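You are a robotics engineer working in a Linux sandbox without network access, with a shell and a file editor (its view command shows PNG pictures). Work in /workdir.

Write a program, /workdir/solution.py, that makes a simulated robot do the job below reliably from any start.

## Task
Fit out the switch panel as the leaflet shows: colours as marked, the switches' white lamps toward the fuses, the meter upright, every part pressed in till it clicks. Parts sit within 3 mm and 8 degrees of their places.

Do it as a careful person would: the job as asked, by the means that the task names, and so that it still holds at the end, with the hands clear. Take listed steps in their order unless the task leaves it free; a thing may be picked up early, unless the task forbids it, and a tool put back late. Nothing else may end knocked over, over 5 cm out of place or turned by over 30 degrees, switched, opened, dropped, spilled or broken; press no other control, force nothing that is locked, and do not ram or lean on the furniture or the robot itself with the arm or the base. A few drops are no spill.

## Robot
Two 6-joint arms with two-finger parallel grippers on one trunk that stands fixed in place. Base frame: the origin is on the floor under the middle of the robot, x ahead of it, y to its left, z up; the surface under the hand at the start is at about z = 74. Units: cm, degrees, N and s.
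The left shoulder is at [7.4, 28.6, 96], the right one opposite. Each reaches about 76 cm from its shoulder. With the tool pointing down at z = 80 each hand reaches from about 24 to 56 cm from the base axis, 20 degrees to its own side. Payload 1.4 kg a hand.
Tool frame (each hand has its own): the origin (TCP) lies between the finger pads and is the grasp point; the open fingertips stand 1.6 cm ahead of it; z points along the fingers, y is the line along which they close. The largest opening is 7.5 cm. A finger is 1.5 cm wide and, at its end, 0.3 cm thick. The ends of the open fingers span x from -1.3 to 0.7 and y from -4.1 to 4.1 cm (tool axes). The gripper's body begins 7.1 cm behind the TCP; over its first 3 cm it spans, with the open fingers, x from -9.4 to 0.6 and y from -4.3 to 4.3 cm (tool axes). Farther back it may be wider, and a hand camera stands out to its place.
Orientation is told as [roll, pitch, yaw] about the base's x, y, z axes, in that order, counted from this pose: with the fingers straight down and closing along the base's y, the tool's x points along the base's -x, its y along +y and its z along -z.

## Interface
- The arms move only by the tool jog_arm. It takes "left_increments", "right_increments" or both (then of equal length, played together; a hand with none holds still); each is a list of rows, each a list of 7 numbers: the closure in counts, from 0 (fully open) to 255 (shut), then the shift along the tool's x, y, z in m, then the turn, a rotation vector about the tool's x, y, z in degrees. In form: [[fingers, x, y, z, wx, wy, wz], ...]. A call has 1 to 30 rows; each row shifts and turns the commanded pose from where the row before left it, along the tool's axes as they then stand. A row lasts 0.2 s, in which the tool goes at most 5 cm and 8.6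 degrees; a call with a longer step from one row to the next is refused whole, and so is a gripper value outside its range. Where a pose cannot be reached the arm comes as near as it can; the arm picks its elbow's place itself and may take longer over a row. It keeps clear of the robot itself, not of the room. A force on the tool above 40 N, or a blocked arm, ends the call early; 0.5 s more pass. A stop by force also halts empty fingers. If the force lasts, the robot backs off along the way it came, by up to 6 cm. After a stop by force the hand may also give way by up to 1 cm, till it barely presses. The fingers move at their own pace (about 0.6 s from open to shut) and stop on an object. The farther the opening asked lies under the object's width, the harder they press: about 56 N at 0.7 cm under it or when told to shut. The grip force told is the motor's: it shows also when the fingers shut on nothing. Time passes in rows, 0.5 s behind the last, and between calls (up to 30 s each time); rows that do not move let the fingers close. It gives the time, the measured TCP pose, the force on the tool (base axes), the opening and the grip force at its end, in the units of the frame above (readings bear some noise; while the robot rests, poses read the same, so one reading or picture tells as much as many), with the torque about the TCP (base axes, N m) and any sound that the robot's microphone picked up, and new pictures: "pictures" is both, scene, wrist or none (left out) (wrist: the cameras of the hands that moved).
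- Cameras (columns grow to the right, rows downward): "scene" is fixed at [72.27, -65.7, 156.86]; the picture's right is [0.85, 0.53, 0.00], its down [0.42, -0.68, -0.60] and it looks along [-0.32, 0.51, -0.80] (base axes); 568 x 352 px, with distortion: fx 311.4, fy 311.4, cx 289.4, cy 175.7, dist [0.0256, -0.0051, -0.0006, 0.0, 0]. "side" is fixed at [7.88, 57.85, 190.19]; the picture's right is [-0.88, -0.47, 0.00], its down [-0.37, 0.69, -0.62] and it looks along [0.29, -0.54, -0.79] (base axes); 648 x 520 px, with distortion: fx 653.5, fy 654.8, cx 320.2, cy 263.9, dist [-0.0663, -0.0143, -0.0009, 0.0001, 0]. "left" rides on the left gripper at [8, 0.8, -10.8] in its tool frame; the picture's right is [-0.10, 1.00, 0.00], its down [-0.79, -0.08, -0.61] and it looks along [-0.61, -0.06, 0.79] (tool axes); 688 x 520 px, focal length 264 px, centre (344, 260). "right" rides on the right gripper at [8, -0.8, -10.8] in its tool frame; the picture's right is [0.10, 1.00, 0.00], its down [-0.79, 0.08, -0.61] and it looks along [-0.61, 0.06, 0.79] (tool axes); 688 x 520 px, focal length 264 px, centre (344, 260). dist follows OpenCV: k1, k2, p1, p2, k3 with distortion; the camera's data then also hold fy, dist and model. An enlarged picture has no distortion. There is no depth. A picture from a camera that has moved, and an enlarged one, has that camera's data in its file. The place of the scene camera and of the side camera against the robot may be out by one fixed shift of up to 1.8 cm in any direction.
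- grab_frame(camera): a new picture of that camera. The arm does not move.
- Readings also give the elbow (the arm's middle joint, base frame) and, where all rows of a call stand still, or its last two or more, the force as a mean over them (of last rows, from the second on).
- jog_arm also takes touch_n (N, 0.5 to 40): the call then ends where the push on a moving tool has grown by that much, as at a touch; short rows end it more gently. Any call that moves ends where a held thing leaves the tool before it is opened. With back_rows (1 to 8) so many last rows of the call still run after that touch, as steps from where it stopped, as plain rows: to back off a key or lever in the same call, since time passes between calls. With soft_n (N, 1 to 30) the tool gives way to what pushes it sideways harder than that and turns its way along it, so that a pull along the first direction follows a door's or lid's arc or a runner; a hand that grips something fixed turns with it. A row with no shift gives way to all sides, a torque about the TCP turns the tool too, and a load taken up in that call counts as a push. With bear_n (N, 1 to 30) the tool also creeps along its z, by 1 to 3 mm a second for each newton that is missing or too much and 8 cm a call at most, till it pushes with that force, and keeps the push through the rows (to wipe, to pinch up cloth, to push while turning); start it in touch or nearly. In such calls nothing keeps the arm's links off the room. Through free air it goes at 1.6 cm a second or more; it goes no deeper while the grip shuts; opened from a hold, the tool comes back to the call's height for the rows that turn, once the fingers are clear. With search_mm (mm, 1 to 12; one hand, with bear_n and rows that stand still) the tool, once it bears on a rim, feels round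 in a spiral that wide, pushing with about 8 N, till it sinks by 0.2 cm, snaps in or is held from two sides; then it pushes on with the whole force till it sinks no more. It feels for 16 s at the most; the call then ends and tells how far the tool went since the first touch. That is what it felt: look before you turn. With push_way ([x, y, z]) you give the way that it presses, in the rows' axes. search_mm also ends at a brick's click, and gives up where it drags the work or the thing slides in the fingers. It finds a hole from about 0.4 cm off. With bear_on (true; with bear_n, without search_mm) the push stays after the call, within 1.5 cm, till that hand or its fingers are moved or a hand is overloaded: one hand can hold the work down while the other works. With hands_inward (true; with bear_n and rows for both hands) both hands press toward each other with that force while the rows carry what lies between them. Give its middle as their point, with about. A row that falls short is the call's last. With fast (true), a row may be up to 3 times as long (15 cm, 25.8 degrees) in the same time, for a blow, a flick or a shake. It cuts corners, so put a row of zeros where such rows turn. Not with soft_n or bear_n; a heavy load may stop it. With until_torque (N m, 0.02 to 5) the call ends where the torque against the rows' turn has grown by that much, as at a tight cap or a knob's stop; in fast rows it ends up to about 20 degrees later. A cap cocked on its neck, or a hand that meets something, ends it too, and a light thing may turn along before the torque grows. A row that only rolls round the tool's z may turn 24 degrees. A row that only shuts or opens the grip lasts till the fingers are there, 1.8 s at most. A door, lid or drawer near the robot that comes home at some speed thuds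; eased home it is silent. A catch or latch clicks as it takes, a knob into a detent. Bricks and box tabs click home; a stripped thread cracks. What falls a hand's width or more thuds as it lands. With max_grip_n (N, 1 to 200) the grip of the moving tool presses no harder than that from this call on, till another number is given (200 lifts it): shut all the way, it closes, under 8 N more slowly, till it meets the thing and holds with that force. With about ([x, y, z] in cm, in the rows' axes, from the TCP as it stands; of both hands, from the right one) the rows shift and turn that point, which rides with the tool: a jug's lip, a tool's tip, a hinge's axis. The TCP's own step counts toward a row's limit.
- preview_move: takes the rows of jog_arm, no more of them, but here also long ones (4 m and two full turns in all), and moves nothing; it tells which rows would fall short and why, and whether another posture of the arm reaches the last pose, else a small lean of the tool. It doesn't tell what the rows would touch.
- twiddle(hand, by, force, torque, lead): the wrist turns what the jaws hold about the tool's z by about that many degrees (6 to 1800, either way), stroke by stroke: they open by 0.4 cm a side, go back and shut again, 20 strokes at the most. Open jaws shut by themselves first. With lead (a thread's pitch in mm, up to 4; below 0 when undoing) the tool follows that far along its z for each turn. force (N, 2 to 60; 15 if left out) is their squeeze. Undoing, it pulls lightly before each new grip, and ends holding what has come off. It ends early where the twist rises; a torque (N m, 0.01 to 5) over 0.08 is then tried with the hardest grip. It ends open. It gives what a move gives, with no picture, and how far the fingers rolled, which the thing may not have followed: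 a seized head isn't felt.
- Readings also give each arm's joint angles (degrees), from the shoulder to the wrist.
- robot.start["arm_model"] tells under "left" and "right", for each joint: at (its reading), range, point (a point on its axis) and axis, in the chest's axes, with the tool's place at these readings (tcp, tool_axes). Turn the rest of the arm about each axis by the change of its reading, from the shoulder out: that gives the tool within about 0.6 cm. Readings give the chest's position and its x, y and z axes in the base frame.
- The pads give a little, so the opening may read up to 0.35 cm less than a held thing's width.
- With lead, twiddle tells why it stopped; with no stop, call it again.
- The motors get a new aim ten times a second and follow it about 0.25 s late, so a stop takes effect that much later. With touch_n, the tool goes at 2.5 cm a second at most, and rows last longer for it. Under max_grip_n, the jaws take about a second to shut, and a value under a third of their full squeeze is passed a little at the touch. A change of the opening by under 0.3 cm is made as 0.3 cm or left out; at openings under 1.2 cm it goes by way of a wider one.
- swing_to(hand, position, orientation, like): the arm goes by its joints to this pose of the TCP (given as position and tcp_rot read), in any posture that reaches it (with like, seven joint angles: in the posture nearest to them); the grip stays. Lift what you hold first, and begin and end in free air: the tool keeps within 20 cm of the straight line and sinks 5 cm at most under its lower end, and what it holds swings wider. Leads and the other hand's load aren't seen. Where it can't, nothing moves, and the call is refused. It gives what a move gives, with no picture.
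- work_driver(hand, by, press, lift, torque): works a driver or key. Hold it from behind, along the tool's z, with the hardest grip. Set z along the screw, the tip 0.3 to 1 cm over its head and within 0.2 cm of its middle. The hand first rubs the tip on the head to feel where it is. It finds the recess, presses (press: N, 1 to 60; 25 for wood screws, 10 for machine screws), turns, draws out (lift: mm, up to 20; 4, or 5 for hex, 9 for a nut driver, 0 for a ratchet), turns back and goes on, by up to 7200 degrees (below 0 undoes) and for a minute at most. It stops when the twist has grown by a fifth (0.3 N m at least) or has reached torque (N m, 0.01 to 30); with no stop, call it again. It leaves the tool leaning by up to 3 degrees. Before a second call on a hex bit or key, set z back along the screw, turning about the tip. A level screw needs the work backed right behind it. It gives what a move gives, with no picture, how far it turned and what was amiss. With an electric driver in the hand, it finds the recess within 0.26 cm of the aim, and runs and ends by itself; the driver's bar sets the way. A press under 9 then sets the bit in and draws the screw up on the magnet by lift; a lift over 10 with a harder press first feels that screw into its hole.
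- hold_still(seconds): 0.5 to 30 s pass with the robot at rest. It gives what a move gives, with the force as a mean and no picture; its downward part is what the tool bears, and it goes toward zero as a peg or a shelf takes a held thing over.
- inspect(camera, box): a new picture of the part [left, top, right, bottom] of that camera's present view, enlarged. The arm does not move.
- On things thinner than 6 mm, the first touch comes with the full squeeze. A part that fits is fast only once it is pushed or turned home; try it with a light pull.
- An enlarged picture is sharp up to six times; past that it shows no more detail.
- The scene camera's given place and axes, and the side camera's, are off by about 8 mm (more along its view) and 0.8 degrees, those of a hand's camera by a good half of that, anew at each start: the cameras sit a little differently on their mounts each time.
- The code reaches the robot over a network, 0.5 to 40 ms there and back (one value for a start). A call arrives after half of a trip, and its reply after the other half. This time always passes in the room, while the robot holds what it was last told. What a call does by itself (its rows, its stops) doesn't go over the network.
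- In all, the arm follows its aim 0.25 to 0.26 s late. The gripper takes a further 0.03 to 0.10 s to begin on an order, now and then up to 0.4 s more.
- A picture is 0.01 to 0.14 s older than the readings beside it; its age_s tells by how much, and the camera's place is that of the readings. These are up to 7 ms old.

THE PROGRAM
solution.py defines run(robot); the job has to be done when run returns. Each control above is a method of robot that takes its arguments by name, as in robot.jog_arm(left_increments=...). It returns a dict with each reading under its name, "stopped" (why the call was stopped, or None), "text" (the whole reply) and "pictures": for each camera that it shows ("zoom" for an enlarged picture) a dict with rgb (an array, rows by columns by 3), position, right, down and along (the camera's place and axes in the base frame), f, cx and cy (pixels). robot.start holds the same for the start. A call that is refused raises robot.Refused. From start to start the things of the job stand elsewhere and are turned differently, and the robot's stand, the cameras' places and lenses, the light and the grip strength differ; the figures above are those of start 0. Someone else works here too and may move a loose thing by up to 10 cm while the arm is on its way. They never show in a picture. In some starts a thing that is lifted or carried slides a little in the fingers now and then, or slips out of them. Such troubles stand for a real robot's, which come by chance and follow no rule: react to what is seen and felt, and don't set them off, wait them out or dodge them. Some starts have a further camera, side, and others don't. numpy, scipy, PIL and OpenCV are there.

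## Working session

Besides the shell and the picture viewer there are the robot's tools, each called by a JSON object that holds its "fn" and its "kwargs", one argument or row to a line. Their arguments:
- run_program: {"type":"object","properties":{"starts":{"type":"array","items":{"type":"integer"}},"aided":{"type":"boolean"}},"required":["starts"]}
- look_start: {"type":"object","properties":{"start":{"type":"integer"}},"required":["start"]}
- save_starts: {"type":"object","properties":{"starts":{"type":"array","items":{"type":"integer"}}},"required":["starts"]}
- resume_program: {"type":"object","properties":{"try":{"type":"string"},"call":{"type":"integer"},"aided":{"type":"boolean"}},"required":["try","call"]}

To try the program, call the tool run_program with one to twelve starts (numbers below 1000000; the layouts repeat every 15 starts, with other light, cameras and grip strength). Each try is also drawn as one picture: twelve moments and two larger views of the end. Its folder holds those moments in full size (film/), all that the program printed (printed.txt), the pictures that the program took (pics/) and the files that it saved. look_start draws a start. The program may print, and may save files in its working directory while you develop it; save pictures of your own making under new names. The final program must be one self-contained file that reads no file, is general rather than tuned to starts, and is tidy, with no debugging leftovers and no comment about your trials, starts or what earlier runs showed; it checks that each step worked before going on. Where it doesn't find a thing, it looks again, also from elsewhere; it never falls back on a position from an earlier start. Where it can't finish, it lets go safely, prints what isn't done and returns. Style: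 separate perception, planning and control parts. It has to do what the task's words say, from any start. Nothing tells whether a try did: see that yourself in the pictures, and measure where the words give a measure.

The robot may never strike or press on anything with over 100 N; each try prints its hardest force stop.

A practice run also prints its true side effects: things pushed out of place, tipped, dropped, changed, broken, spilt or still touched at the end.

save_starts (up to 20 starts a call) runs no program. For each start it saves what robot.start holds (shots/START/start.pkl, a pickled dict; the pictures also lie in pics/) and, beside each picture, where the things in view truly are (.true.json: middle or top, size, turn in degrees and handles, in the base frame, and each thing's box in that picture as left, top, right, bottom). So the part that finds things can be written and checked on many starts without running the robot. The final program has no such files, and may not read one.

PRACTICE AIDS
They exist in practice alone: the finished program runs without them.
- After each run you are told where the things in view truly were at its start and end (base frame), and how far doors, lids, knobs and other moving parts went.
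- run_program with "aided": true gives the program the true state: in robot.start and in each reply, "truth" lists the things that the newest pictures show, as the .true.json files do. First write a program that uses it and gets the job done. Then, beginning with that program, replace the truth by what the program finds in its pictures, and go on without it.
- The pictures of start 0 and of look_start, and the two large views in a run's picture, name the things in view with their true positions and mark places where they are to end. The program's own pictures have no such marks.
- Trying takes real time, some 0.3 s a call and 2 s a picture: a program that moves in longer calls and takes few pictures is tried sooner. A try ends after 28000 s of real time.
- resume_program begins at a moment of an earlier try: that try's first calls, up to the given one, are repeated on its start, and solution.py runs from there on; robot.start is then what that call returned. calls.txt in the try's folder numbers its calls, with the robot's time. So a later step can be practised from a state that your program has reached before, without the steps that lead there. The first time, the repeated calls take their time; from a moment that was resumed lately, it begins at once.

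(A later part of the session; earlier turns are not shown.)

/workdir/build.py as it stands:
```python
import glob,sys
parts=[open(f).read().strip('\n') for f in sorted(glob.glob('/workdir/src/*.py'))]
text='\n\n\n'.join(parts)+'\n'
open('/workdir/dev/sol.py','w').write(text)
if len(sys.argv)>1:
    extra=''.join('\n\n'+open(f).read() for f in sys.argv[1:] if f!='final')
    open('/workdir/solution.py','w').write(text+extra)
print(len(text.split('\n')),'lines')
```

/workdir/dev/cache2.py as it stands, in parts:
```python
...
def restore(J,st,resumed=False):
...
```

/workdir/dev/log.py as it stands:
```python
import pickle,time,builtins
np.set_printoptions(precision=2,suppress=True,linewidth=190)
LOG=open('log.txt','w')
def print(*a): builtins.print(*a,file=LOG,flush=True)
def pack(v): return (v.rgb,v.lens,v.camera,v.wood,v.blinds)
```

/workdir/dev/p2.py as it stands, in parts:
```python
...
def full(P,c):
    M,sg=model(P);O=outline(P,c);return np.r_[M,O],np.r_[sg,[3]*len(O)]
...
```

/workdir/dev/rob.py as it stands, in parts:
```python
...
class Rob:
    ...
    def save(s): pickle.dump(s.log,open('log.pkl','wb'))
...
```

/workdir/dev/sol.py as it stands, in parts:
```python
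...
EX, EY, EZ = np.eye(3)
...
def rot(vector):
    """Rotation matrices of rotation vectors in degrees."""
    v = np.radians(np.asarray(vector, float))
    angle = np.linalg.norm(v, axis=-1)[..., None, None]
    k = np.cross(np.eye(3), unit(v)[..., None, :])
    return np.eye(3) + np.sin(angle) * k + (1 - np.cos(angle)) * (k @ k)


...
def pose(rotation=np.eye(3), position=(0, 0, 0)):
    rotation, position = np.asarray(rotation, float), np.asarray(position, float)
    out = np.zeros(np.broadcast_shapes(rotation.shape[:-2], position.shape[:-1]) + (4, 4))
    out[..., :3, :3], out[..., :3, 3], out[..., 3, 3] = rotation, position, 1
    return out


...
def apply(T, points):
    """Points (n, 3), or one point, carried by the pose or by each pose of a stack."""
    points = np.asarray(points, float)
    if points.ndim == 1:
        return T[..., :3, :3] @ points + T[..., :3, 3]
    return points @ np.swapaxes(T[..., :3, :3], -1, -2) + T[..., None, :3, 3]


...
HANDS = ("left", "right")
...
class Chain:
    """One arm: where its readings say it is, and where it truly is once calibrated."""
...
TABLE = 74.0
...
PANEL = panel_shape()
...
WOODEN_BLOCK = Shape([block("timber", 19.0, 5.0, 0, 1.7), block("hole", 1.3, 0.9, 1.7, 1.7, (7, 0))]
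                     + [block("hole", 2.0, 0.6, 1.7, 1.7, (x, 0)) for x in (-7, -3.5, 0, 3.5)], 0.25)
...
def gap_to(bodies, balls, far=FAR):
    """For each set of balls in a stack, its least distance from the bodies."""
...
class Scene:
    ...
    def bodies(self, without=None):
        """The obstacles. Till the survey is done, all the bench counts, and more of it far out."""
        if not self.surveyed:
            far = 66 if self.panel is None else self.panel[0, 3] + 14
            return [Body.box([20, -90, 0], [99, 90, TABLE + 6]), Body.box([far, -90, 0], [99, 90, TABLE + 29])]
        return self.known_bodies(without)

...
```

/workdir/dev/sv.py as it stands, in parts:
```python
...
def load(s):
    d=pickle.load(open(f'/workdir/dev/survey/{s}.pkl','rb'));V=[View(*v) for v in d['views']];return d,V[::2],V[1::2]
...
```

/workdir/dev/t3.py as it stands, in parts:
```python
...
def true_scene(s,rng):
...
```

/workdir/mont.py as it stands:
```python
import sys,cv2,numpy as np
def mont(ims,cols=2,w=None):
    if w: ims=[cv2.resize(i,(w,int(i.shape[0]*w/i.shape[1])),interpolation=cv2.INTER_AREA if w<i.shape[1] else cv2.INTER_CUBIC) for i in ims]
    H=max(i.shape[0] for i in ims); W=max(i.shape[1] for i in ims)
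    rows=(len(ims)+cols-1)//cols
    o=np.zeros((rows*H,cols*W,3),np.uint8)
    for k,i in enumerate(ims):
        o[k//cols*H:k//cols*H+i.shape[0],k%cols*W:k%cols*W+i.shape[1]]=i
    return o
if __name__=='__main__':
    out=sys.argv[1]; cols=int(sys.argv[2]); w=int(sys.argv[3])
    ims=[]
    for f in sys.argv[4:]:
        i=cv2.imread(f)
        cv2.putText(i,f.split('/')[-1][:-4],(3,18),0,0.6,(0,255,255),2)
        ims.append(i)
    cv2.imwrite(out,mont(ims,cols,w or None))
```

```bash
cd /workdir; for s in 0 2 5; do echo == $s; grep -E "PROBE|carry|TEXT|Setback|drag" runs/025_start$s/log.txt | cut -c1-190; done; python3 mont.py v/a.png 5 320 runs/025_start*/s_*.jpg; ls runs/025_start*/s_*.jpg
```

```text
== 0
[13s c6 r16 p4] carry yellow fuse turn right w1.88 lean0>0 at[ 29.16 -27.62] to[ 35.88 -29.02] tip[0.   0.16 1.31]
[53s c25 r63 p6] carry yellow fuse fit right w1.88 lean33>57 at[ 36.04 -29.08] to[ 51.62 -11.25] tip[ 0.   -0.08  1.49]
  PROBE d.3 vis [-12.74   1.31  -0.4   -0.    -0.14  -0.57] enc [-1.18  0.69  0.04 -0.07 -0.16 -0.55] panel [-0.02  0.09  0.  ]
  PROBE x0 y0.5 vis [-0.05 -0.4   0.18  0.01 -0.06 -0.55] enc [-0.92 -0.57  0.14  0.14 -0.02 -0.54] panel [ 0.09 -0.12  0.01]
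  PROBE x0 y-0.5 vis [ 1.38  0.15 -0.04  0.01 -0.05 -0.54] enc [-0.19  0.01  0.06 -0.1  -0.24 -0.48] panel [-0.11  0.11  0.06]
  PROBE x0.5 y0 vis [36.92  1.87  2.62 -0.01  0.32 -0.27] enc [-0.41  0.39  0.54  0.15 -0.11 -0.51] panel [ 0.02 -0.13  0.03]
  PROBE x-0.5 y0 vis [41.01  0.07  0.6   0.01  0.15 -0.18] enc [-0.31 -0.6  -0.33 -0.1  -0.23 -0.54] panel [-0.11  0.11 -0.01]
  PROBE x0 y0 vis [ 0.55 -0.49  0.18  0.01 -0.08 -0.53] enc [-0.56 -0.51  0.11  0.07 -0.15 -0.51] panel [-0.02 -0.06  0.02]
  PROBE y0 F2 vis [ 0.61 -0.48  0.15  0.01 -0.07 -0.53] enc [-0.68 -0.42  0.13  0.05 -0.2  -0.6 ] panel [-0.08 -0.04 -0.07]
  PROBE y0.3 F3 vis [-4.49 -0.62  0.44  0.02 -0.18 -0.55] enc [-0.72 -0.45  0.34  0.15 -0.17 -0.64] panel [-0.06 -0.14 -0.1 ]
  PROBE y-0.3 F3 vis [-4.42 -0.12  0.1   0.02 -0.19 -0.55] enc [-0.13 -0.14  0.06  0.09 -0.17 -0.61] panel [-0.08 -0.09 -0.06]
  PROBE y0 F3 vis [-1.73 -0.07  0.07  0.01 -0.13 -0.54] enc [-0.16 -0.21  0.03  0.1  -0.19 -0.63] panel [-0.09 -0.09 -0.09]
  PROBE y0 F6 vis [36.55  0.95  2.24 -0.01  0.34 -0.27] enc [-0.48 -0.06  0.17  0.06 -0.26 -0.76] panel [-0.17 -0.05 -0.22]
  PROBE y0 F9 vis [-0.18 -0.36  0.36  0.01 -0.1  -0.55] enc [-0.78 -0.17  0.46  0.05 -0.33 -0.88] panel [-0.24 -0.05 -0.32]
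  PROBE y0 F12 vis [ 1.87 -0.23  0.12  0.01 -0.08 -0.72] enc [-1.19 -0.32  0.42  0.11 -0.49 -1.19] panel [-0.39 -0.11 -0.48]
  PROBE eased vis [ 1.58 -0.19  0.25  0.01 -0.09 -0.72] enc [-0.15 -0.22  0.05  0.14 -0.11 -0.76] panel [-0.02 -0.14 -0.05]
[192s c100 r279 p16] carry blue fuse turn right w1.88 lean0>0 at[ 46.68 -32.43] to[ 35.03 -27.35] tip[0.   0.16 1.13]
[243s c124 r347 p19] carry blue fuse fit right w1.88 lean33>57 at[ 35.36 -27.37] to[51.54 -7.42] tip[ 0.   -0.08  1.49]
  PROBE d.3 vis [-3.    0.95  0.03  0.01 -0.15 -0.54] enc [-1.28  0.11  0.25 -0.1  -0.22 -0.53] panel [-0.04  0.12 -0.  ]
  PROBE x0 y0.5 vis [-4.64  0.32  0.28  0.01 -0.14 -0.55] enc [-1.04 -0.46  0.23  0.12 -0.06 -0.5 ] panel [ 0.11 -0.11  0.03]
  PROBE x0 y-0.5 vis [-0.05  0.49 -0.01  0.01 -0.13 -0.53] enc [-0.11  0.15  0.23 -0.1  -0.22 -0.47] panel [-0.04  0.12  0.05]
  PROBE x0.5 y0 vis [-0.16  0.9   0.57  0.01 -0.1  -0.52] enc [-0.3   0.29  0.48  0.13 -0.08 -0.49] panel [ 0.09 -0.12  0.03]
  PROBE x-0.5 y0 vis [-0.29 -0.12 -0.32  0.01 -0.11 -0.52] enc [-0.38 -0.57 -0.18 -0.1  -0.18 -0.49] panel [-0.01  0.12  0.01]
  PROBE x0 y0 vis [-1.84 -0.02 -0.04  0.01 -0.15 -0.52] enc [-0.6  -0.47 -0.09  0.11 -0.11 -0.5 ] panel [ 0.06 -0.09  0.01]
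  PROBE y0 F2 vis [-2.08  0.28  0.2   0.01 -0.15 -0.52] enc [-0.66 -0.37  0.16  0.07 -0.16 -0.57] panel [ 0.01 -0.05 -0.06]
  PROBE y0.3 F3 vis [-0.54  0.23  0.3   0.   -0.1  -0.52] enc [-0.73 -0.49  0.3   0.11 -0.15 -0.62] panel [ 0.02 -0.09 -0.11]
  PROBE y-0.3 F3 vis [-0.08  0.34  0.1   0.01 -0.12 -0.52] enc [-0.21  0.03  0.2   0.09 -0.17 -0.58] panel [-0.01 -0.07 -0.07]
  PROBE y0 F3 vis [-1.02  0.24 -0.01  0.01 -0.13 -0.52] enc [-0.28 -0.03  0.1   0.08 -0.18 -0.61] panel [-0.02 -0.07 -0.1 ]
  PROBE y0 F6 vis [ 0.06  0.36  0.01  0.01 -0.1  -0.52] enc [-0.39 -0.03  0.26 -0.   -0.25 -0.69] panel [-0.09  0.02 -0.18]
  PROBE y0 F9 vis [ 0.14  0.41  0.06  0.01 -0.09 -0.53] enc [-0.76 -0.03  0.43  0.02 -0.36 -0.84] panel [-0.19 -0.   -0.32]
  PROBE y0 F12 vis [ 0.08  0.42  0.1   0.01 -0.08 -0.54] enc [-1.32 -0.25  0.54  0.08 -0.51 -1.04] panel [-0.35 -0.07 -0.5 ]
  PROBE eased vis [-0.06  0.4   0.11  0.01 -0.09 -0.54] enc [-0.25 -0.17  0.27  0.02 -0.15 -0.56] panel [ 0.01 -0.01 -0.02]
== 2
[12s c6 r16 p4] carry red fuse fit right w1.88 lean33>57 at[ 27.78 -30.28] to[52.2  -9.07] tip[ 0.   -0.08  1.49]
  PROBE d.3 vis [-0.47  0.6   0.13  0.01 -0.24 -0.5 ] enc [-1.34  0.57  0.22 -0.09 -0.36 -0.51] panel [-0.06  0.1  -0.  ]
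  PROBE x0 y0.5 vis [-0.64 -0.82  0.18  0.   -0.25 -0.49] enc [-1.15 -0.73  0.17  0.07 -0.24 -0.51] panel [ 0.05 -0.06 -0.01]
  PROBE x0 y-0.5 vis [-0.04 -0.14  0.15  0.01 -0.25 -0.48] enc [-0.35  0.04  0.26 -0.12 -0.37 -0.45] panel [-0.08  0.13  0.03]
  PROBE x0.5 y0 vis [ 0.28  0.04  0.63  0.02 -0.23 -0.46] enc [-0.55  0.22  0.65  0.09 -0.28 -0.42] panel [ 0.01 -0.08  0.04]
  PROBE x-0.5 y0 vis [-0.56 -1.2  -0.49  0.02 -0.22 -0.45] enc [-0.61 -0.84 -0.27 -0.14 -0.37 -0.43] panel [-0.08  0.15  0.03]
  PROBE x0 y0 vis [-0.24 -0.89 -0.1   0.01 -0.23 -0.44] enc [-0.71 -0.72  0.03  0.07 -0.28 -0.44] panel [ 0.01 -0.06  0.01]
  PROBE y0 F2 vis [ 0.12 -0.6   0.25  0.01 -0.23 -0.44] enc [-0.7  -0.43  0.24  0.05 -0.31 -0.52] panel [-0.03 -0.04 -0.07]
  PROBE y0.3 F3 vis [ 0.32 -0.83  0.26  0.01 -0.2  -0.44] enc [-0.67 -0.57  0.35  0.06 -0.3  -0.55] panel [-0.02 -0.05 -0.1 ]
  PROBE y-0.3 F3 vis [ 0.26 -0.37  0.26  0.01 -0.23 -0.44] enc [-0.35 -0.36  0.29  0.04 -0.34 -0.53] panel [-0.05 -0.03 -0.08]
  PROBE y0 F3 vis [ 0.35 -0.24 -0.05  0.01 -0.23 -0.44] enc [-0.3  -0.26  0.2   0.06 -0.33 -0.54] panel [-0.05 -0.05 -0.09]
  PROBE y0 F6 vis [ 0.55 -0.4   0.09  0.01 -0.22 -0.45] enc [-0.68 -0.49  0.36  0.04 -0.39 -0.67] panel [-0.11 -0.03 -0.22]
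  PROBE y0 F9 vis [ 0.61 -0.2  -0.12  0.01 -0.22 -0.45] enc [-0.69 -0.36  0.4   0.05 -0.48 -0.78] panel [-0.2  -0.03 -0.32]
  PROBE y0 F12 vis [ 0.01 -0.24 -0.17  0.01 -0.23 -0.49] enc [-1.25 -0.73  0.45  0.08 -0.63 -0.98] panel [-0.34 -0.06 -0.48]
  PROBE eased vis [ 0.07 -0.49 -0.24  0.01 -0.21 -0.49] enc [-0.43 -0.3  -0.01  0.04 -0.29 -0.52] panel [-0.02 -0.03 -0.03]
[157s c83 r246 p18] carry yellow fuse fit right w1.88 lean33>57 at[ 28.35 -50.96] to[ 52.16 -17.15] tip[ 0.   -0.08  1.49]
  PROBE d.3 vis [-4.09  0.32  0.47  0.   -0.02 -0.75] enc [-0.9  -0.78  0.11  0.08 -0.11 -0.77] panel [-0.   -0.01  0.02]
  PROBE x0 y0.5 vis [-4.49  0.34  0.58  0.02 -0.06 -0.75] enc [-1.05 -0.42  0.23  0.08 -0.08 -0.79] panel [ 0.02 -0.01  0.01]
  PROBE x0 y-0.5 vis [-3.7   0.47  0.97  0.03 -0.04 -0.74] enc [-0.62  0.06  0.07  0.09 -0.41 -0.76] panel [-0.31 -0.02  0.04]
  PROBE x0.5 y0 vis [-3.77  0.45  1.54  0.02 -0.06 -0.74] enc [-0.72  0.03  0.4   0.3  -0.34 -0.76] panel [-0.24 -0.23  0.04]
  PROBE x-0.5 y0 vis [-3.79  0.15  0.61  0.02 -0.04 -0.74] enc [-0.74 -0.82 -0.07  0.01 -0.43 -0.76] panel [-0.33  0.06  0.03]
  PROBE x0 y0 vis [-4.51  0.31  1.02  0.01 -0.07 -0.75] enc [-0.86 -0.75 -0.06  0.23 -0.37 -0.77] panel [-0.27 -0.16  0.02]
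  PROBE y0 F2 vis [-4.41  0.24  0.95  0.02 -0.06 -0.75] enc [-0.97 -0.73  0.01  0.22 -0.4  -0.84] panel [-0.31 -0.15 -0.05]
  PROBE y0.3 F3 vis [-4.6   0.3   1.16  0.01 -0.06 -0.75] enc [-1.23 -0.7   0.12  0.28 -0.41 -0.9 ] panel [-0.32 -0.22 -0.11]
  PROBE y-0.3 F3 vis [-3.95  0.31  0.92  0.01  0.03 -0.75] enc [-0.97 -0.6   0.34  0.12 -0.47 -0.9 ] panel [-0.38 -0.05 -0.1 ]
  PROBE y0 F3 vis [-3.48  0.45  1.34 -0.01  0.05 -0.75] enc [-0.93 -0.44  0.15  0.24 -0.42 -0.9 ] panel [-0.34 -0.18 -0.1 ]
  PROBE y0 F6 vis [-3.77  0.35  1.15  0.02  0.06 -0.75] enc [-1.1  -0.58  0.35  0.17 -0.52 -0.98] panel [-0.44 -0.1  -0.18]
  PROBE y0 F9 vis [-3.31  0.31  1.01 -0.02  0.13 -0.76] enc [-1.33 -0.7   0.4   0.24 -0.58 -1.08] panel [-0.49 -0.17 -0.27]
   TEXT ['heard: snap']
  PROBE y0 F12 vis [53.2   3.19  4.07 -0.05  0.65 -0.29] enc [-1.8  -0.64  0.27  0.31 -0.72 -1.4 ] panel [-0.63 -0.24 -0.45]
  PROBE eased vis [53.46  3.6   4.93 -0.06  0.62 -0.28] enc [-0.89 -0.26  0.05  0.19 -0.38 -0.97] panel [-0.31 -0.13 -0.02]
== 5
[13s c6 r16 p4] carry blue fuse turn left w1.88 lean0>0 at[34.09 11.98] to[33.4  21.09] tip[0.   0.16 1.13]
[54s c25 r66 p6] carry blue fuse fit left w1.88 lean33>57 at[33.46 20.8 ] to[51.46 12.22] tip[ 0.   -0.08  1.49]
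  PROBE d.3 vis [38.76 -2.66 -1.32 -0.01  0.11 -0.12] enc [-1.29 -0.21  0.14  0.05 -0.19 -0.43] panel [-0.07 -0.09 -0.01]
  PROBE x0 y0.5 vis [40.35 -0.17  0.75 -0.01  0.05 -0.09] enc [-0.86  0.68 -0.18 -0.17 -0.01 -0.45] panel [ 0.04  0.13 -0.02]
  PROBE x0 y-0.5 vis [40.27 -1.74 -1.94 -0.    0.17 -0.1 ] enc [-0.31  0.12  0.04 -0.04 -0.31 -0.41] panel [-0.25  0.    0.02]
  PROBE x0.5 y0 vis [40.11 -1.28 -2.56  0.01  0.16 -0.1 ] enc [-0.35  1.04  0.3  -0.   -0.22 -0.43] panel [-0.23 -0.03 -0.01]
  PROBE x-0.5 y0 vis [39.56 -2.42 -4.5   0.01  0.19 -0.1 ] enc [-0.57  0.17 -0.29 -0.31 -0.12 -0.43] panel [-0.15  0.28 -0.  ]
  PROBE x0 y0 vis [39.97 -2.57 -4.36  0.01  0.16 -0.1 ] enc [-0.38  0.17 -0.06 -0.17 -0.15 -0.41] panel [-0.19  0.14  0.01]
  PROBE y0 F2 vis [40.05 -2.19 -3.97  0.01  0.17 -0.1 ] enc [-0.53  0.4  -0.19 -0.11 -0.22 -0.53] panel [-0.26  0.08 -0.1 ]
  PROBE y0.3 F3 vis [40.67 -2.35 -4.93  0.02  0.28 -0.11] enc [-0.49  0.62 -0.01 -0.2  -0.09 -0.61] panel [-0.23  0.18 -0.16]
  PROBE y-0.3 F3 vis [-0.52 -0.17 -0.68  0.    0.09 -0.46] enc [-0.01  0.28 -0.08 -0.09 -0.13 -0.61] panel [-0.27  0.07 -0.15]
  PROBE y0 F3 vis [41.68 -2.15 -4.18  0.02  0.3  -0.1 ] enc [ 0.01  0.25  0.04 -0.1  -0.12 -0.61] panel [-0.27  0.08 -0.15]
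  PROBE y0 F6 vis [-2.27 -0.14 -0.68  0.    0.08 -0.47] enc [-0.5   0.32 -0.21 -0.1  -0.17 -0.7 ] panel [-0.31  0.07 -0.23]
  PROBE y0 F9 vis [40.96 -1.07 -1.99  0.01  0.42 -0.12] enc [-0.91  0.38 -0.19 -0.05 -0.28 -0.87] panel [-0.43  0.02 -0.39]
  PROBE y0 F12 vis [-3.27 -0.22 -0.56  0.    0.05 -0.56] enc [-1.44  0.44 -0.46 -0.   -0.48 -1.13] panel [-0.61 -0.02 -0.57]
  PROBE eased vis [-1.06 -0.08 -0.49  0.    0.07 -0.55] enc [-0.3   0.58 -0.01 -0.05 -0.08 -0.6 ] panel [-0.23  0.03 -0.04]
[192s c100 r297 p20] carry orange fuse fit right w1.88 lean18>72 at[ 38.28 -10.16] to[51.14 20.32] tip[0.   0.   1.66]
Setback: the orange fuse sits badly in the hand
[258s c129 r397 p23] carry orange fuse fit right w1.88 lean18>72 at[ 33.97 -27.98] to[51.09 20.27] tip[0.   0.   1.66]
Setback: the orange fuse sits badly in the hand
[312s c156 r492 p26] carry orange fuse fit right w1.88 lean18>72 at[ 33.96 -28.01] to[51.03 20.29] tip[0.   0.   1.66]
Setback: the orange fuse sits badly in the hand
[368s c183 r584 p29] carry orange fuse turn right w1.88 lean0>0 at[ 34.23 -27.87] to[33.77  7.56] tip[0.   0.16 1.31]
runs/025_start0/s_blue_180.jpg
runs/025_start0/s_blue_270.jpg
runs/025_start0/s_yellow_180.jpg
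runs/025_start0/s_yellow_270.jpg
runs/025_start2/s_red_180.jpg
runs/025_start2/s_red_270.jpg
runs/025_start2/s_yellow_180.jpg
runs/025_start2/s_yellow_270.jpg
runs/025_start2/s_yellow_90.jpg
runs/025_start5/s_blue_180.jpg
runs/025_start5/s_blue_90.jpg
```

View /workdir/v/a.png

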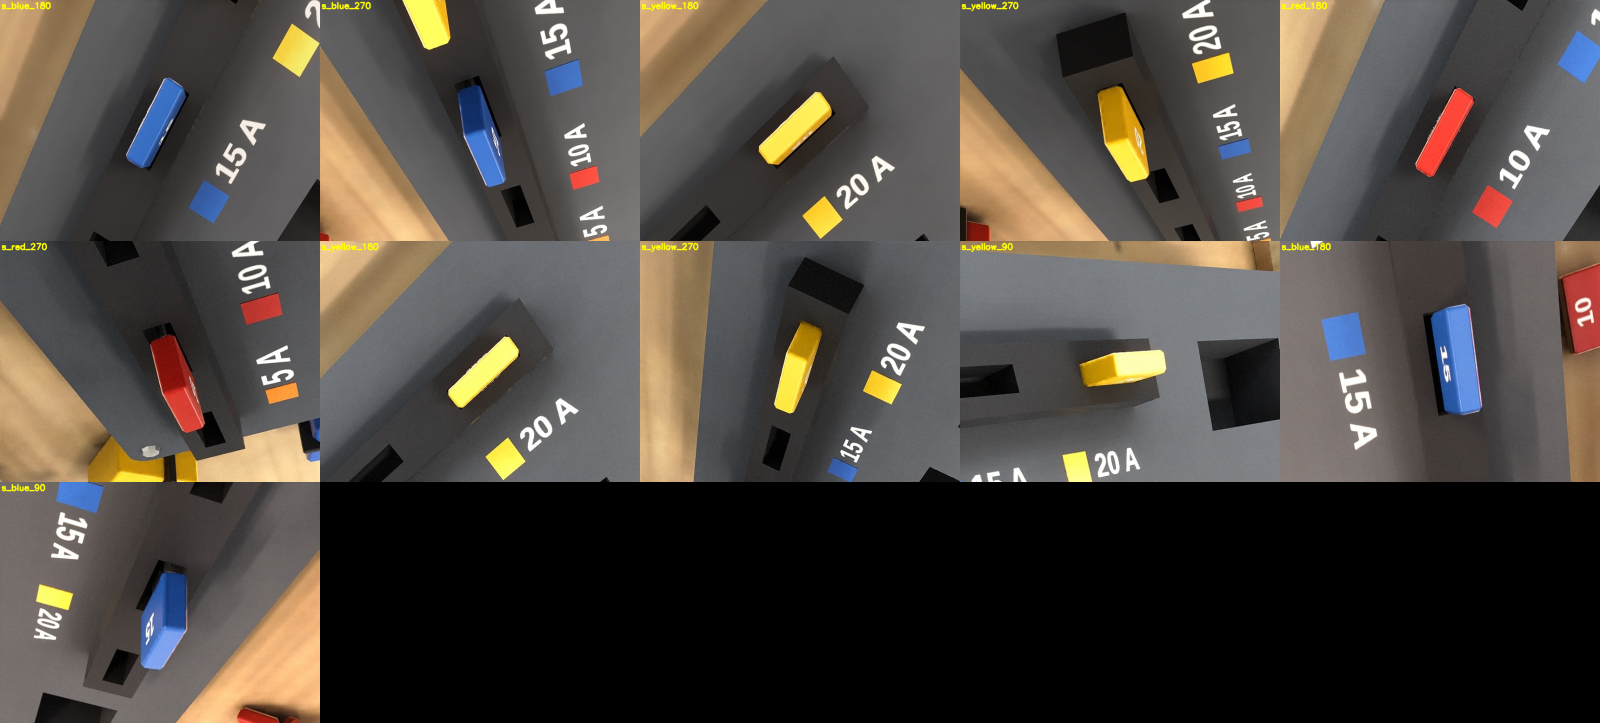

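```bash
cd /workdir
cat > dev/mapd.py <<'E'
COL={'red':(0,0,255),'orange':(0,140,255),'yellow':(0,220,220),'green':(0,180,0),'blue':(255,60,0),'black':(40,40,40),'white':(200,200,200)}
def draw_scene(sc,chains=(),txt='',lines=(),S=4):
    im=np.full((int(78*S),int(125*S),3),235,np.uint8);P=lambda p:np.round(np.stack([(55-p[...,1])*S,(88-p[...,0])*S],-1)*8).astype(np.int32)
    def poly(T,pts,c): cv2.fillConvexPoly(im,cv2.convexHull(P(apply(T,pts))),c,cv2.LINE_AA,3)
    for sh,T in sc.others.items(): poly(T,sh.vertices,(120,170,200) if sh is WOODEN_BLOCK else (255,255,255))
    poly(sc.panel,PANEL.vertices,(130,130,130))
    for k,T in {**sc.loose,**{k:sc.panel@T for k,T in sc.fitted.items()}}.items():
        for p in k.shape.solids: poly(T,p.vertices,COL[k.colour])
    for c in chains:
        for r in (52,): cv2.circle(im,tuple(P(c.base[:3,3])),r*S*8,(180,180,180),1,cv2.LINE_AA,3)
    for a,b,c in lines: cv2.arrowedLine(im,tuple(P(a)),tuple(P(b)),c,1,cv2.LINE_AA,3,.05)
    cv2.putText(im,txt,(3,18),0,.55,(0,0,0),1);return im
E
cd dev; python3 ../build.py; python3 - <<'E'
from t3 import *
exec(open('mapd.py').read())
ims=[]
for s in range(15):
    st=pickle.load(open(f'/workdir/shots/{s}/start.pkl','rb'));ch=[Chain(st,h) for h in HANDS];sc=true_scene(s,np.random.default_rng(s))
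    if WOODEN_BLOCK not in sc.others: sc.others[WOODEN_BLOCK]=pose(rot(-90*EZ),[57.5,sc.panel[1,3]-26.2,TABLE])
    ims.append(draw_scene(sc,ch,f'{s} {sc.panel[:2,3]} foot{ch[0].base[:3,3]}'))
    g={k.name:gap_to(sc.bodies(without=k),np.c_[apply(T,k.skin),np.zeros(len(k.skin))]) for k,T in sc.loose.items()}
    print(s,sorted((round(float(v),1),n) for n,v in g.items())[:4])
save(ims,3,500)
E
```

```text
2510 lines
0 [(-0.0, 'master key'), (3.6, 'blue fuse'), (4.3, 'orange fuse'), (5.0, 'blue switch')]
1 [(2.3, 'blue switch'), (2.3, 'red fuse'), (2.9, 'fuse cover'), (3.7, 'yellow fuse')]
2 [(2.1, 'green switch'), (2.9, 'fuse cover'), (3.0, 'blue fuse'), (3.4, 'blue switch')]
3 [(1.9, 'red fuse'), (2.4, 'blue fuse'), (2.5, 'fuse cover'), (2.8, 'blue switch')]
4 [(-0.3, 'fuse cover'), (2.0, 'orange fuse'), (2.4, 'volt meter'), (3.0, 'red fuse')]
5 [(0.8, 'red fuse'), (1.5, 'red switch'), (3.3, 'master key'), (3.3, 'yellow fuse')]
6 [(2.9, 'master key'), (3.2, 'orange fuse'), (3.5, 'red fuse'), (4.0, 'blue fuse')]
7 [(1.8, 'red fuse'), (2.0, 'volt meter'), (2.0, 'yellow switch'), (2.1, 'red switch')]
8 [(1.5, 'yellow fuse'), (2.3, 'power outlet'), (2.5, 'red fuse'), (2.7, 'orange fuse')]
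9 [(-1.8, 'red switch'), (0.1, 'master key'), (2.4, 'blue fuse'), (2.4, 'orange fuse')]
10 [(1.6, 'orange fuse'), (2.1, 'green switch'), (2.3, 'blue switch'), (2.7, 'power outlet')]
11 [(-0.4, 'fuse cover'), (1.1, 'yellow fuse'), (1.3, 'orange fuse'), (3.7, 'blue switch')]
12 [(1.0, 'orange fuse'), (2.3, 'master key'), (3.0, 'yellow fuse'), (3.3, 'red switch')]
13 [(1.0, 'fuse cover'), (2.0, 'power outlet'), (2.4, 'yellow fuse'), (2.8, 'red fuse')]
14 [(-2.4, 'fuse cover'), (2.5, 'volt meter'), (2.6, 'blue switch'), (2.7, 'green switch')]
```

View /workdir/v/a.png

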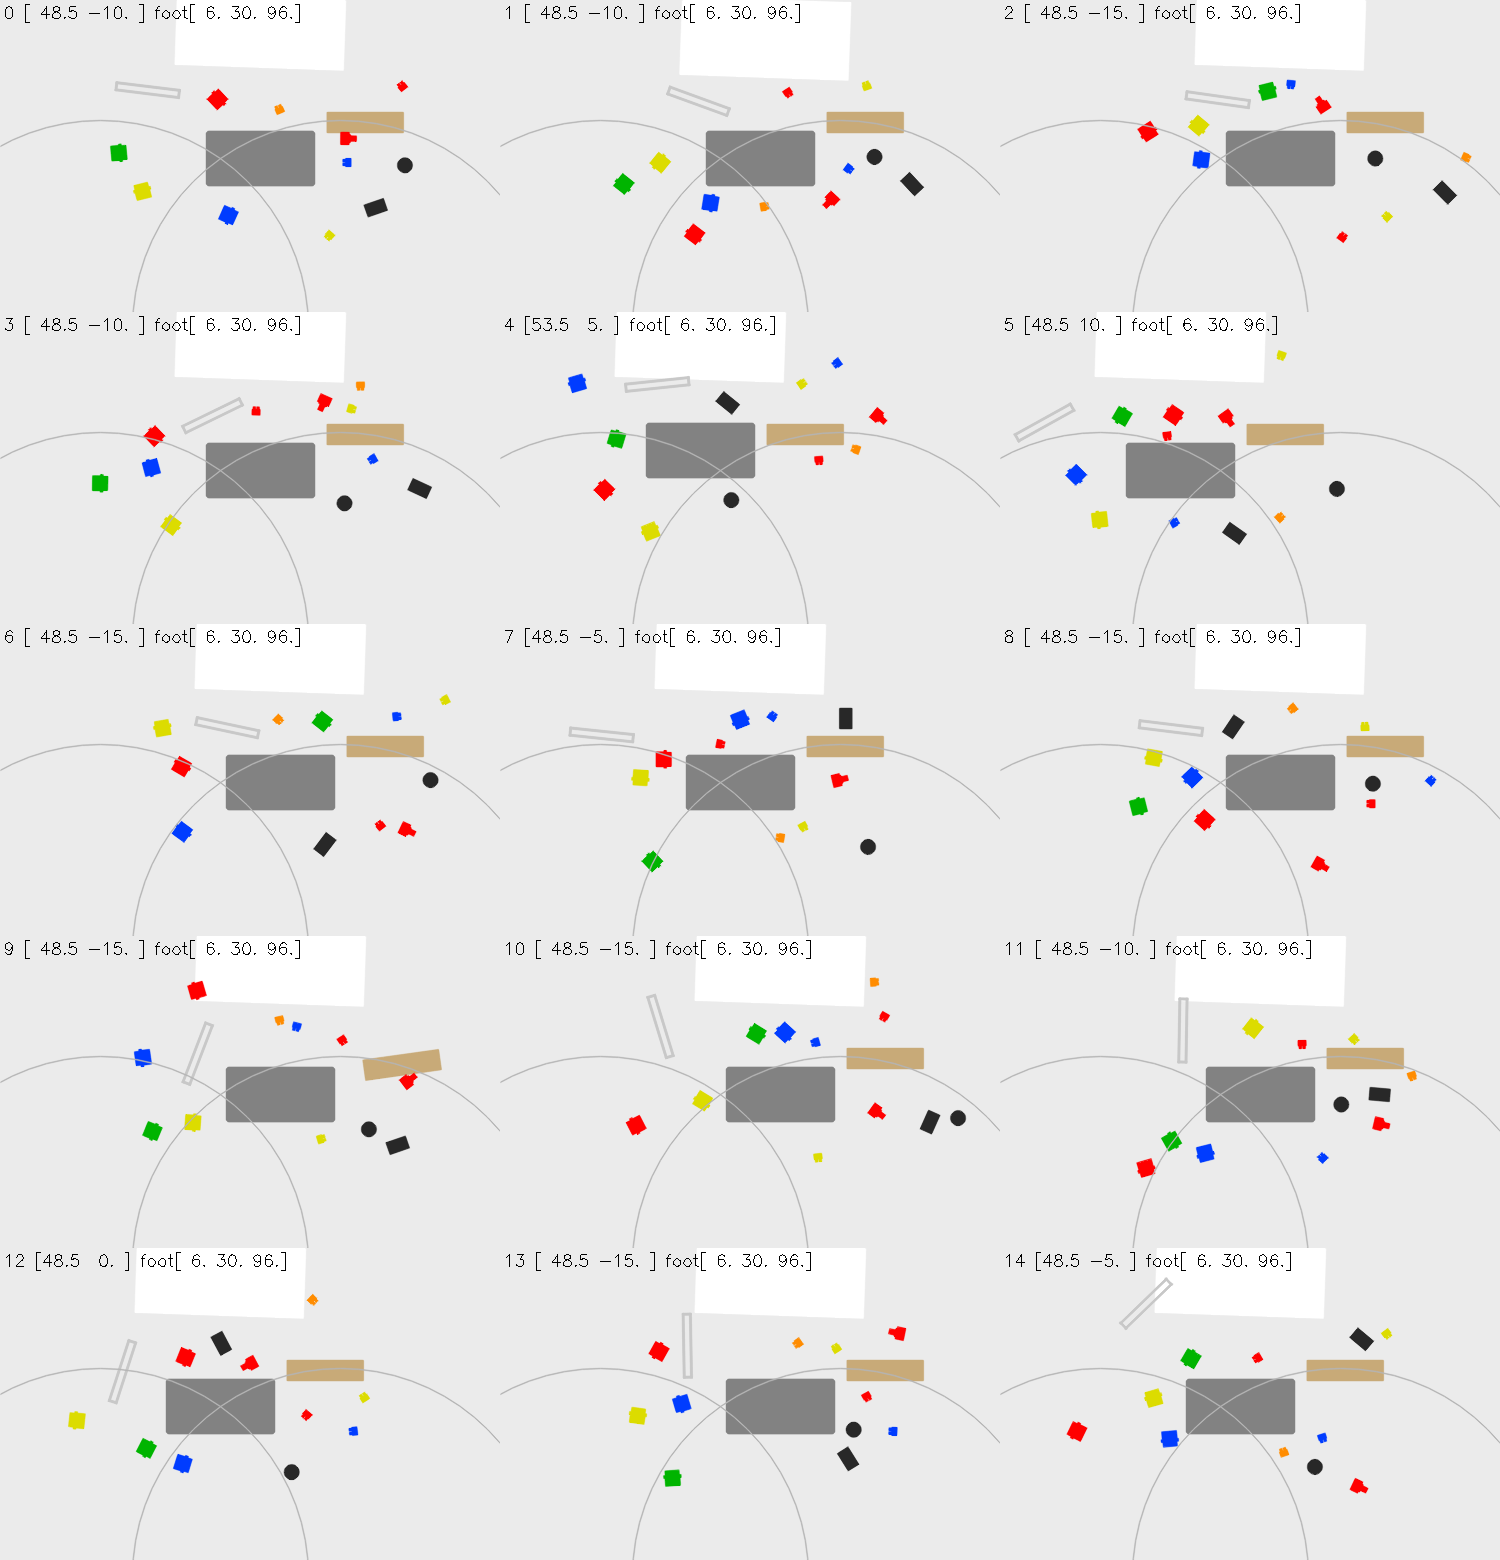

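```bash
cd /workdir; wc -l src/*.py dev/*.py; ls
```

```text
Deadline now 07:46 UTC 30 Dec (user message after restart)
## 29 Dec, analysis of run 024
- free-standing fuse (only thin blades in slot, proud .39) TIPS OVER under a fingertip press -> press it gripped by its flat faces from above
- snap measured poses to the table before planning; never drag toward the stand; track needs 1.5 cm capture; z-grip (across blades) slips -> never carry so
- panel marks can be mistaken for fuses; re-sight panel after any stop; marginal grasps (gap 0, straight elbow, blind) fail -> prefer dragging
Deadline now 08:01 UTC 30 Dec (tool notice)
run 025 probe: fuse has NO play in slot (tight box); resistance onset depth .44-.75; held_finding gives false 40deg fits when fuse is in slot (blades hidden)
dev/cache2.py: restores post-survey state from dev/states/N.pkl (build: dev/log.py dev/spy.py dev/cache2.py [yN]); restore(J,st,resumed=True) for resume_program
   107 src/a_geometry.py
   128 src/b_kinematics.py
   102 src/c_models.py
   179 src/d_catalogue.py
   283 src/e_vision.py
    88 src/f1_calibration.py
   101 src/f2_finding.py
   139 src/f3_recognising.py
   150 src/g1_routes.py
   121 src/g2_grasps.py
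   239 src/g3_transfers.py
   119 src/g4_touches.py
   176 src/h_control.py
   247 src/i_looking.py
   187 src/j_handling.py
   115 src/k_job.py
    21 dev/c1.py
    10 dev/cache.py
    24 dev/cache2.py
    20 dev/cal5.py
    30 dev/cal6.py
     9 dev/d1.py
    84 dev/dims.py
    21 dev/dv.py
    12 dev/f1.py
    31 dev/g1.py
    24 dev/k0.py
    51 dev/kin.py
     5 dev/log.py
    12 dev/mapd.py
    36 dev/p1.py
    97 dev/p2.py
    38 dev/p3.py
    18 dev/p4.py
    22 dev/p5.py
    33 dev/p6.py
    17 dev/plot.py
    11 dev/q1.py
    30 dev/q10.py
     7 dev/q11.py
    10 dev/q12.py
    16 dev/q2.py
     9 dev/q3.py
    15 dev/q4.py
    10 dev/q5.py
    18 dev/q6.py
     7 dev/q7.py
    12 dev/q8.py
     9 dev/q9.py
    81 dev/rob.py
    16 dev/show8.py
  2509 dev/sol.py
    91 dev/spy.py
     5 dev/sv.py
    35 dev/t1.py
     3 dev/t2.py
    21 dev/t3.py
     8 dev/t4.py
     7 dev/truth.py
    63 dev/x1.py
    17 dev/x2.py
    36 dev/x3.py
    33 dev/x3h.py
    22 dev/x4.py
    41 dev/x5.py
    48 dev/x6.py
    24 dev/x7.py
    13 dev/y1.py
    14 dev/y2.py
    15 dev/y3.py
    34 dev/y4.py
  6386 total
build.py
dev
mont.py
pics
runs
shots
solution.py
src
start0
tab.py
v
```

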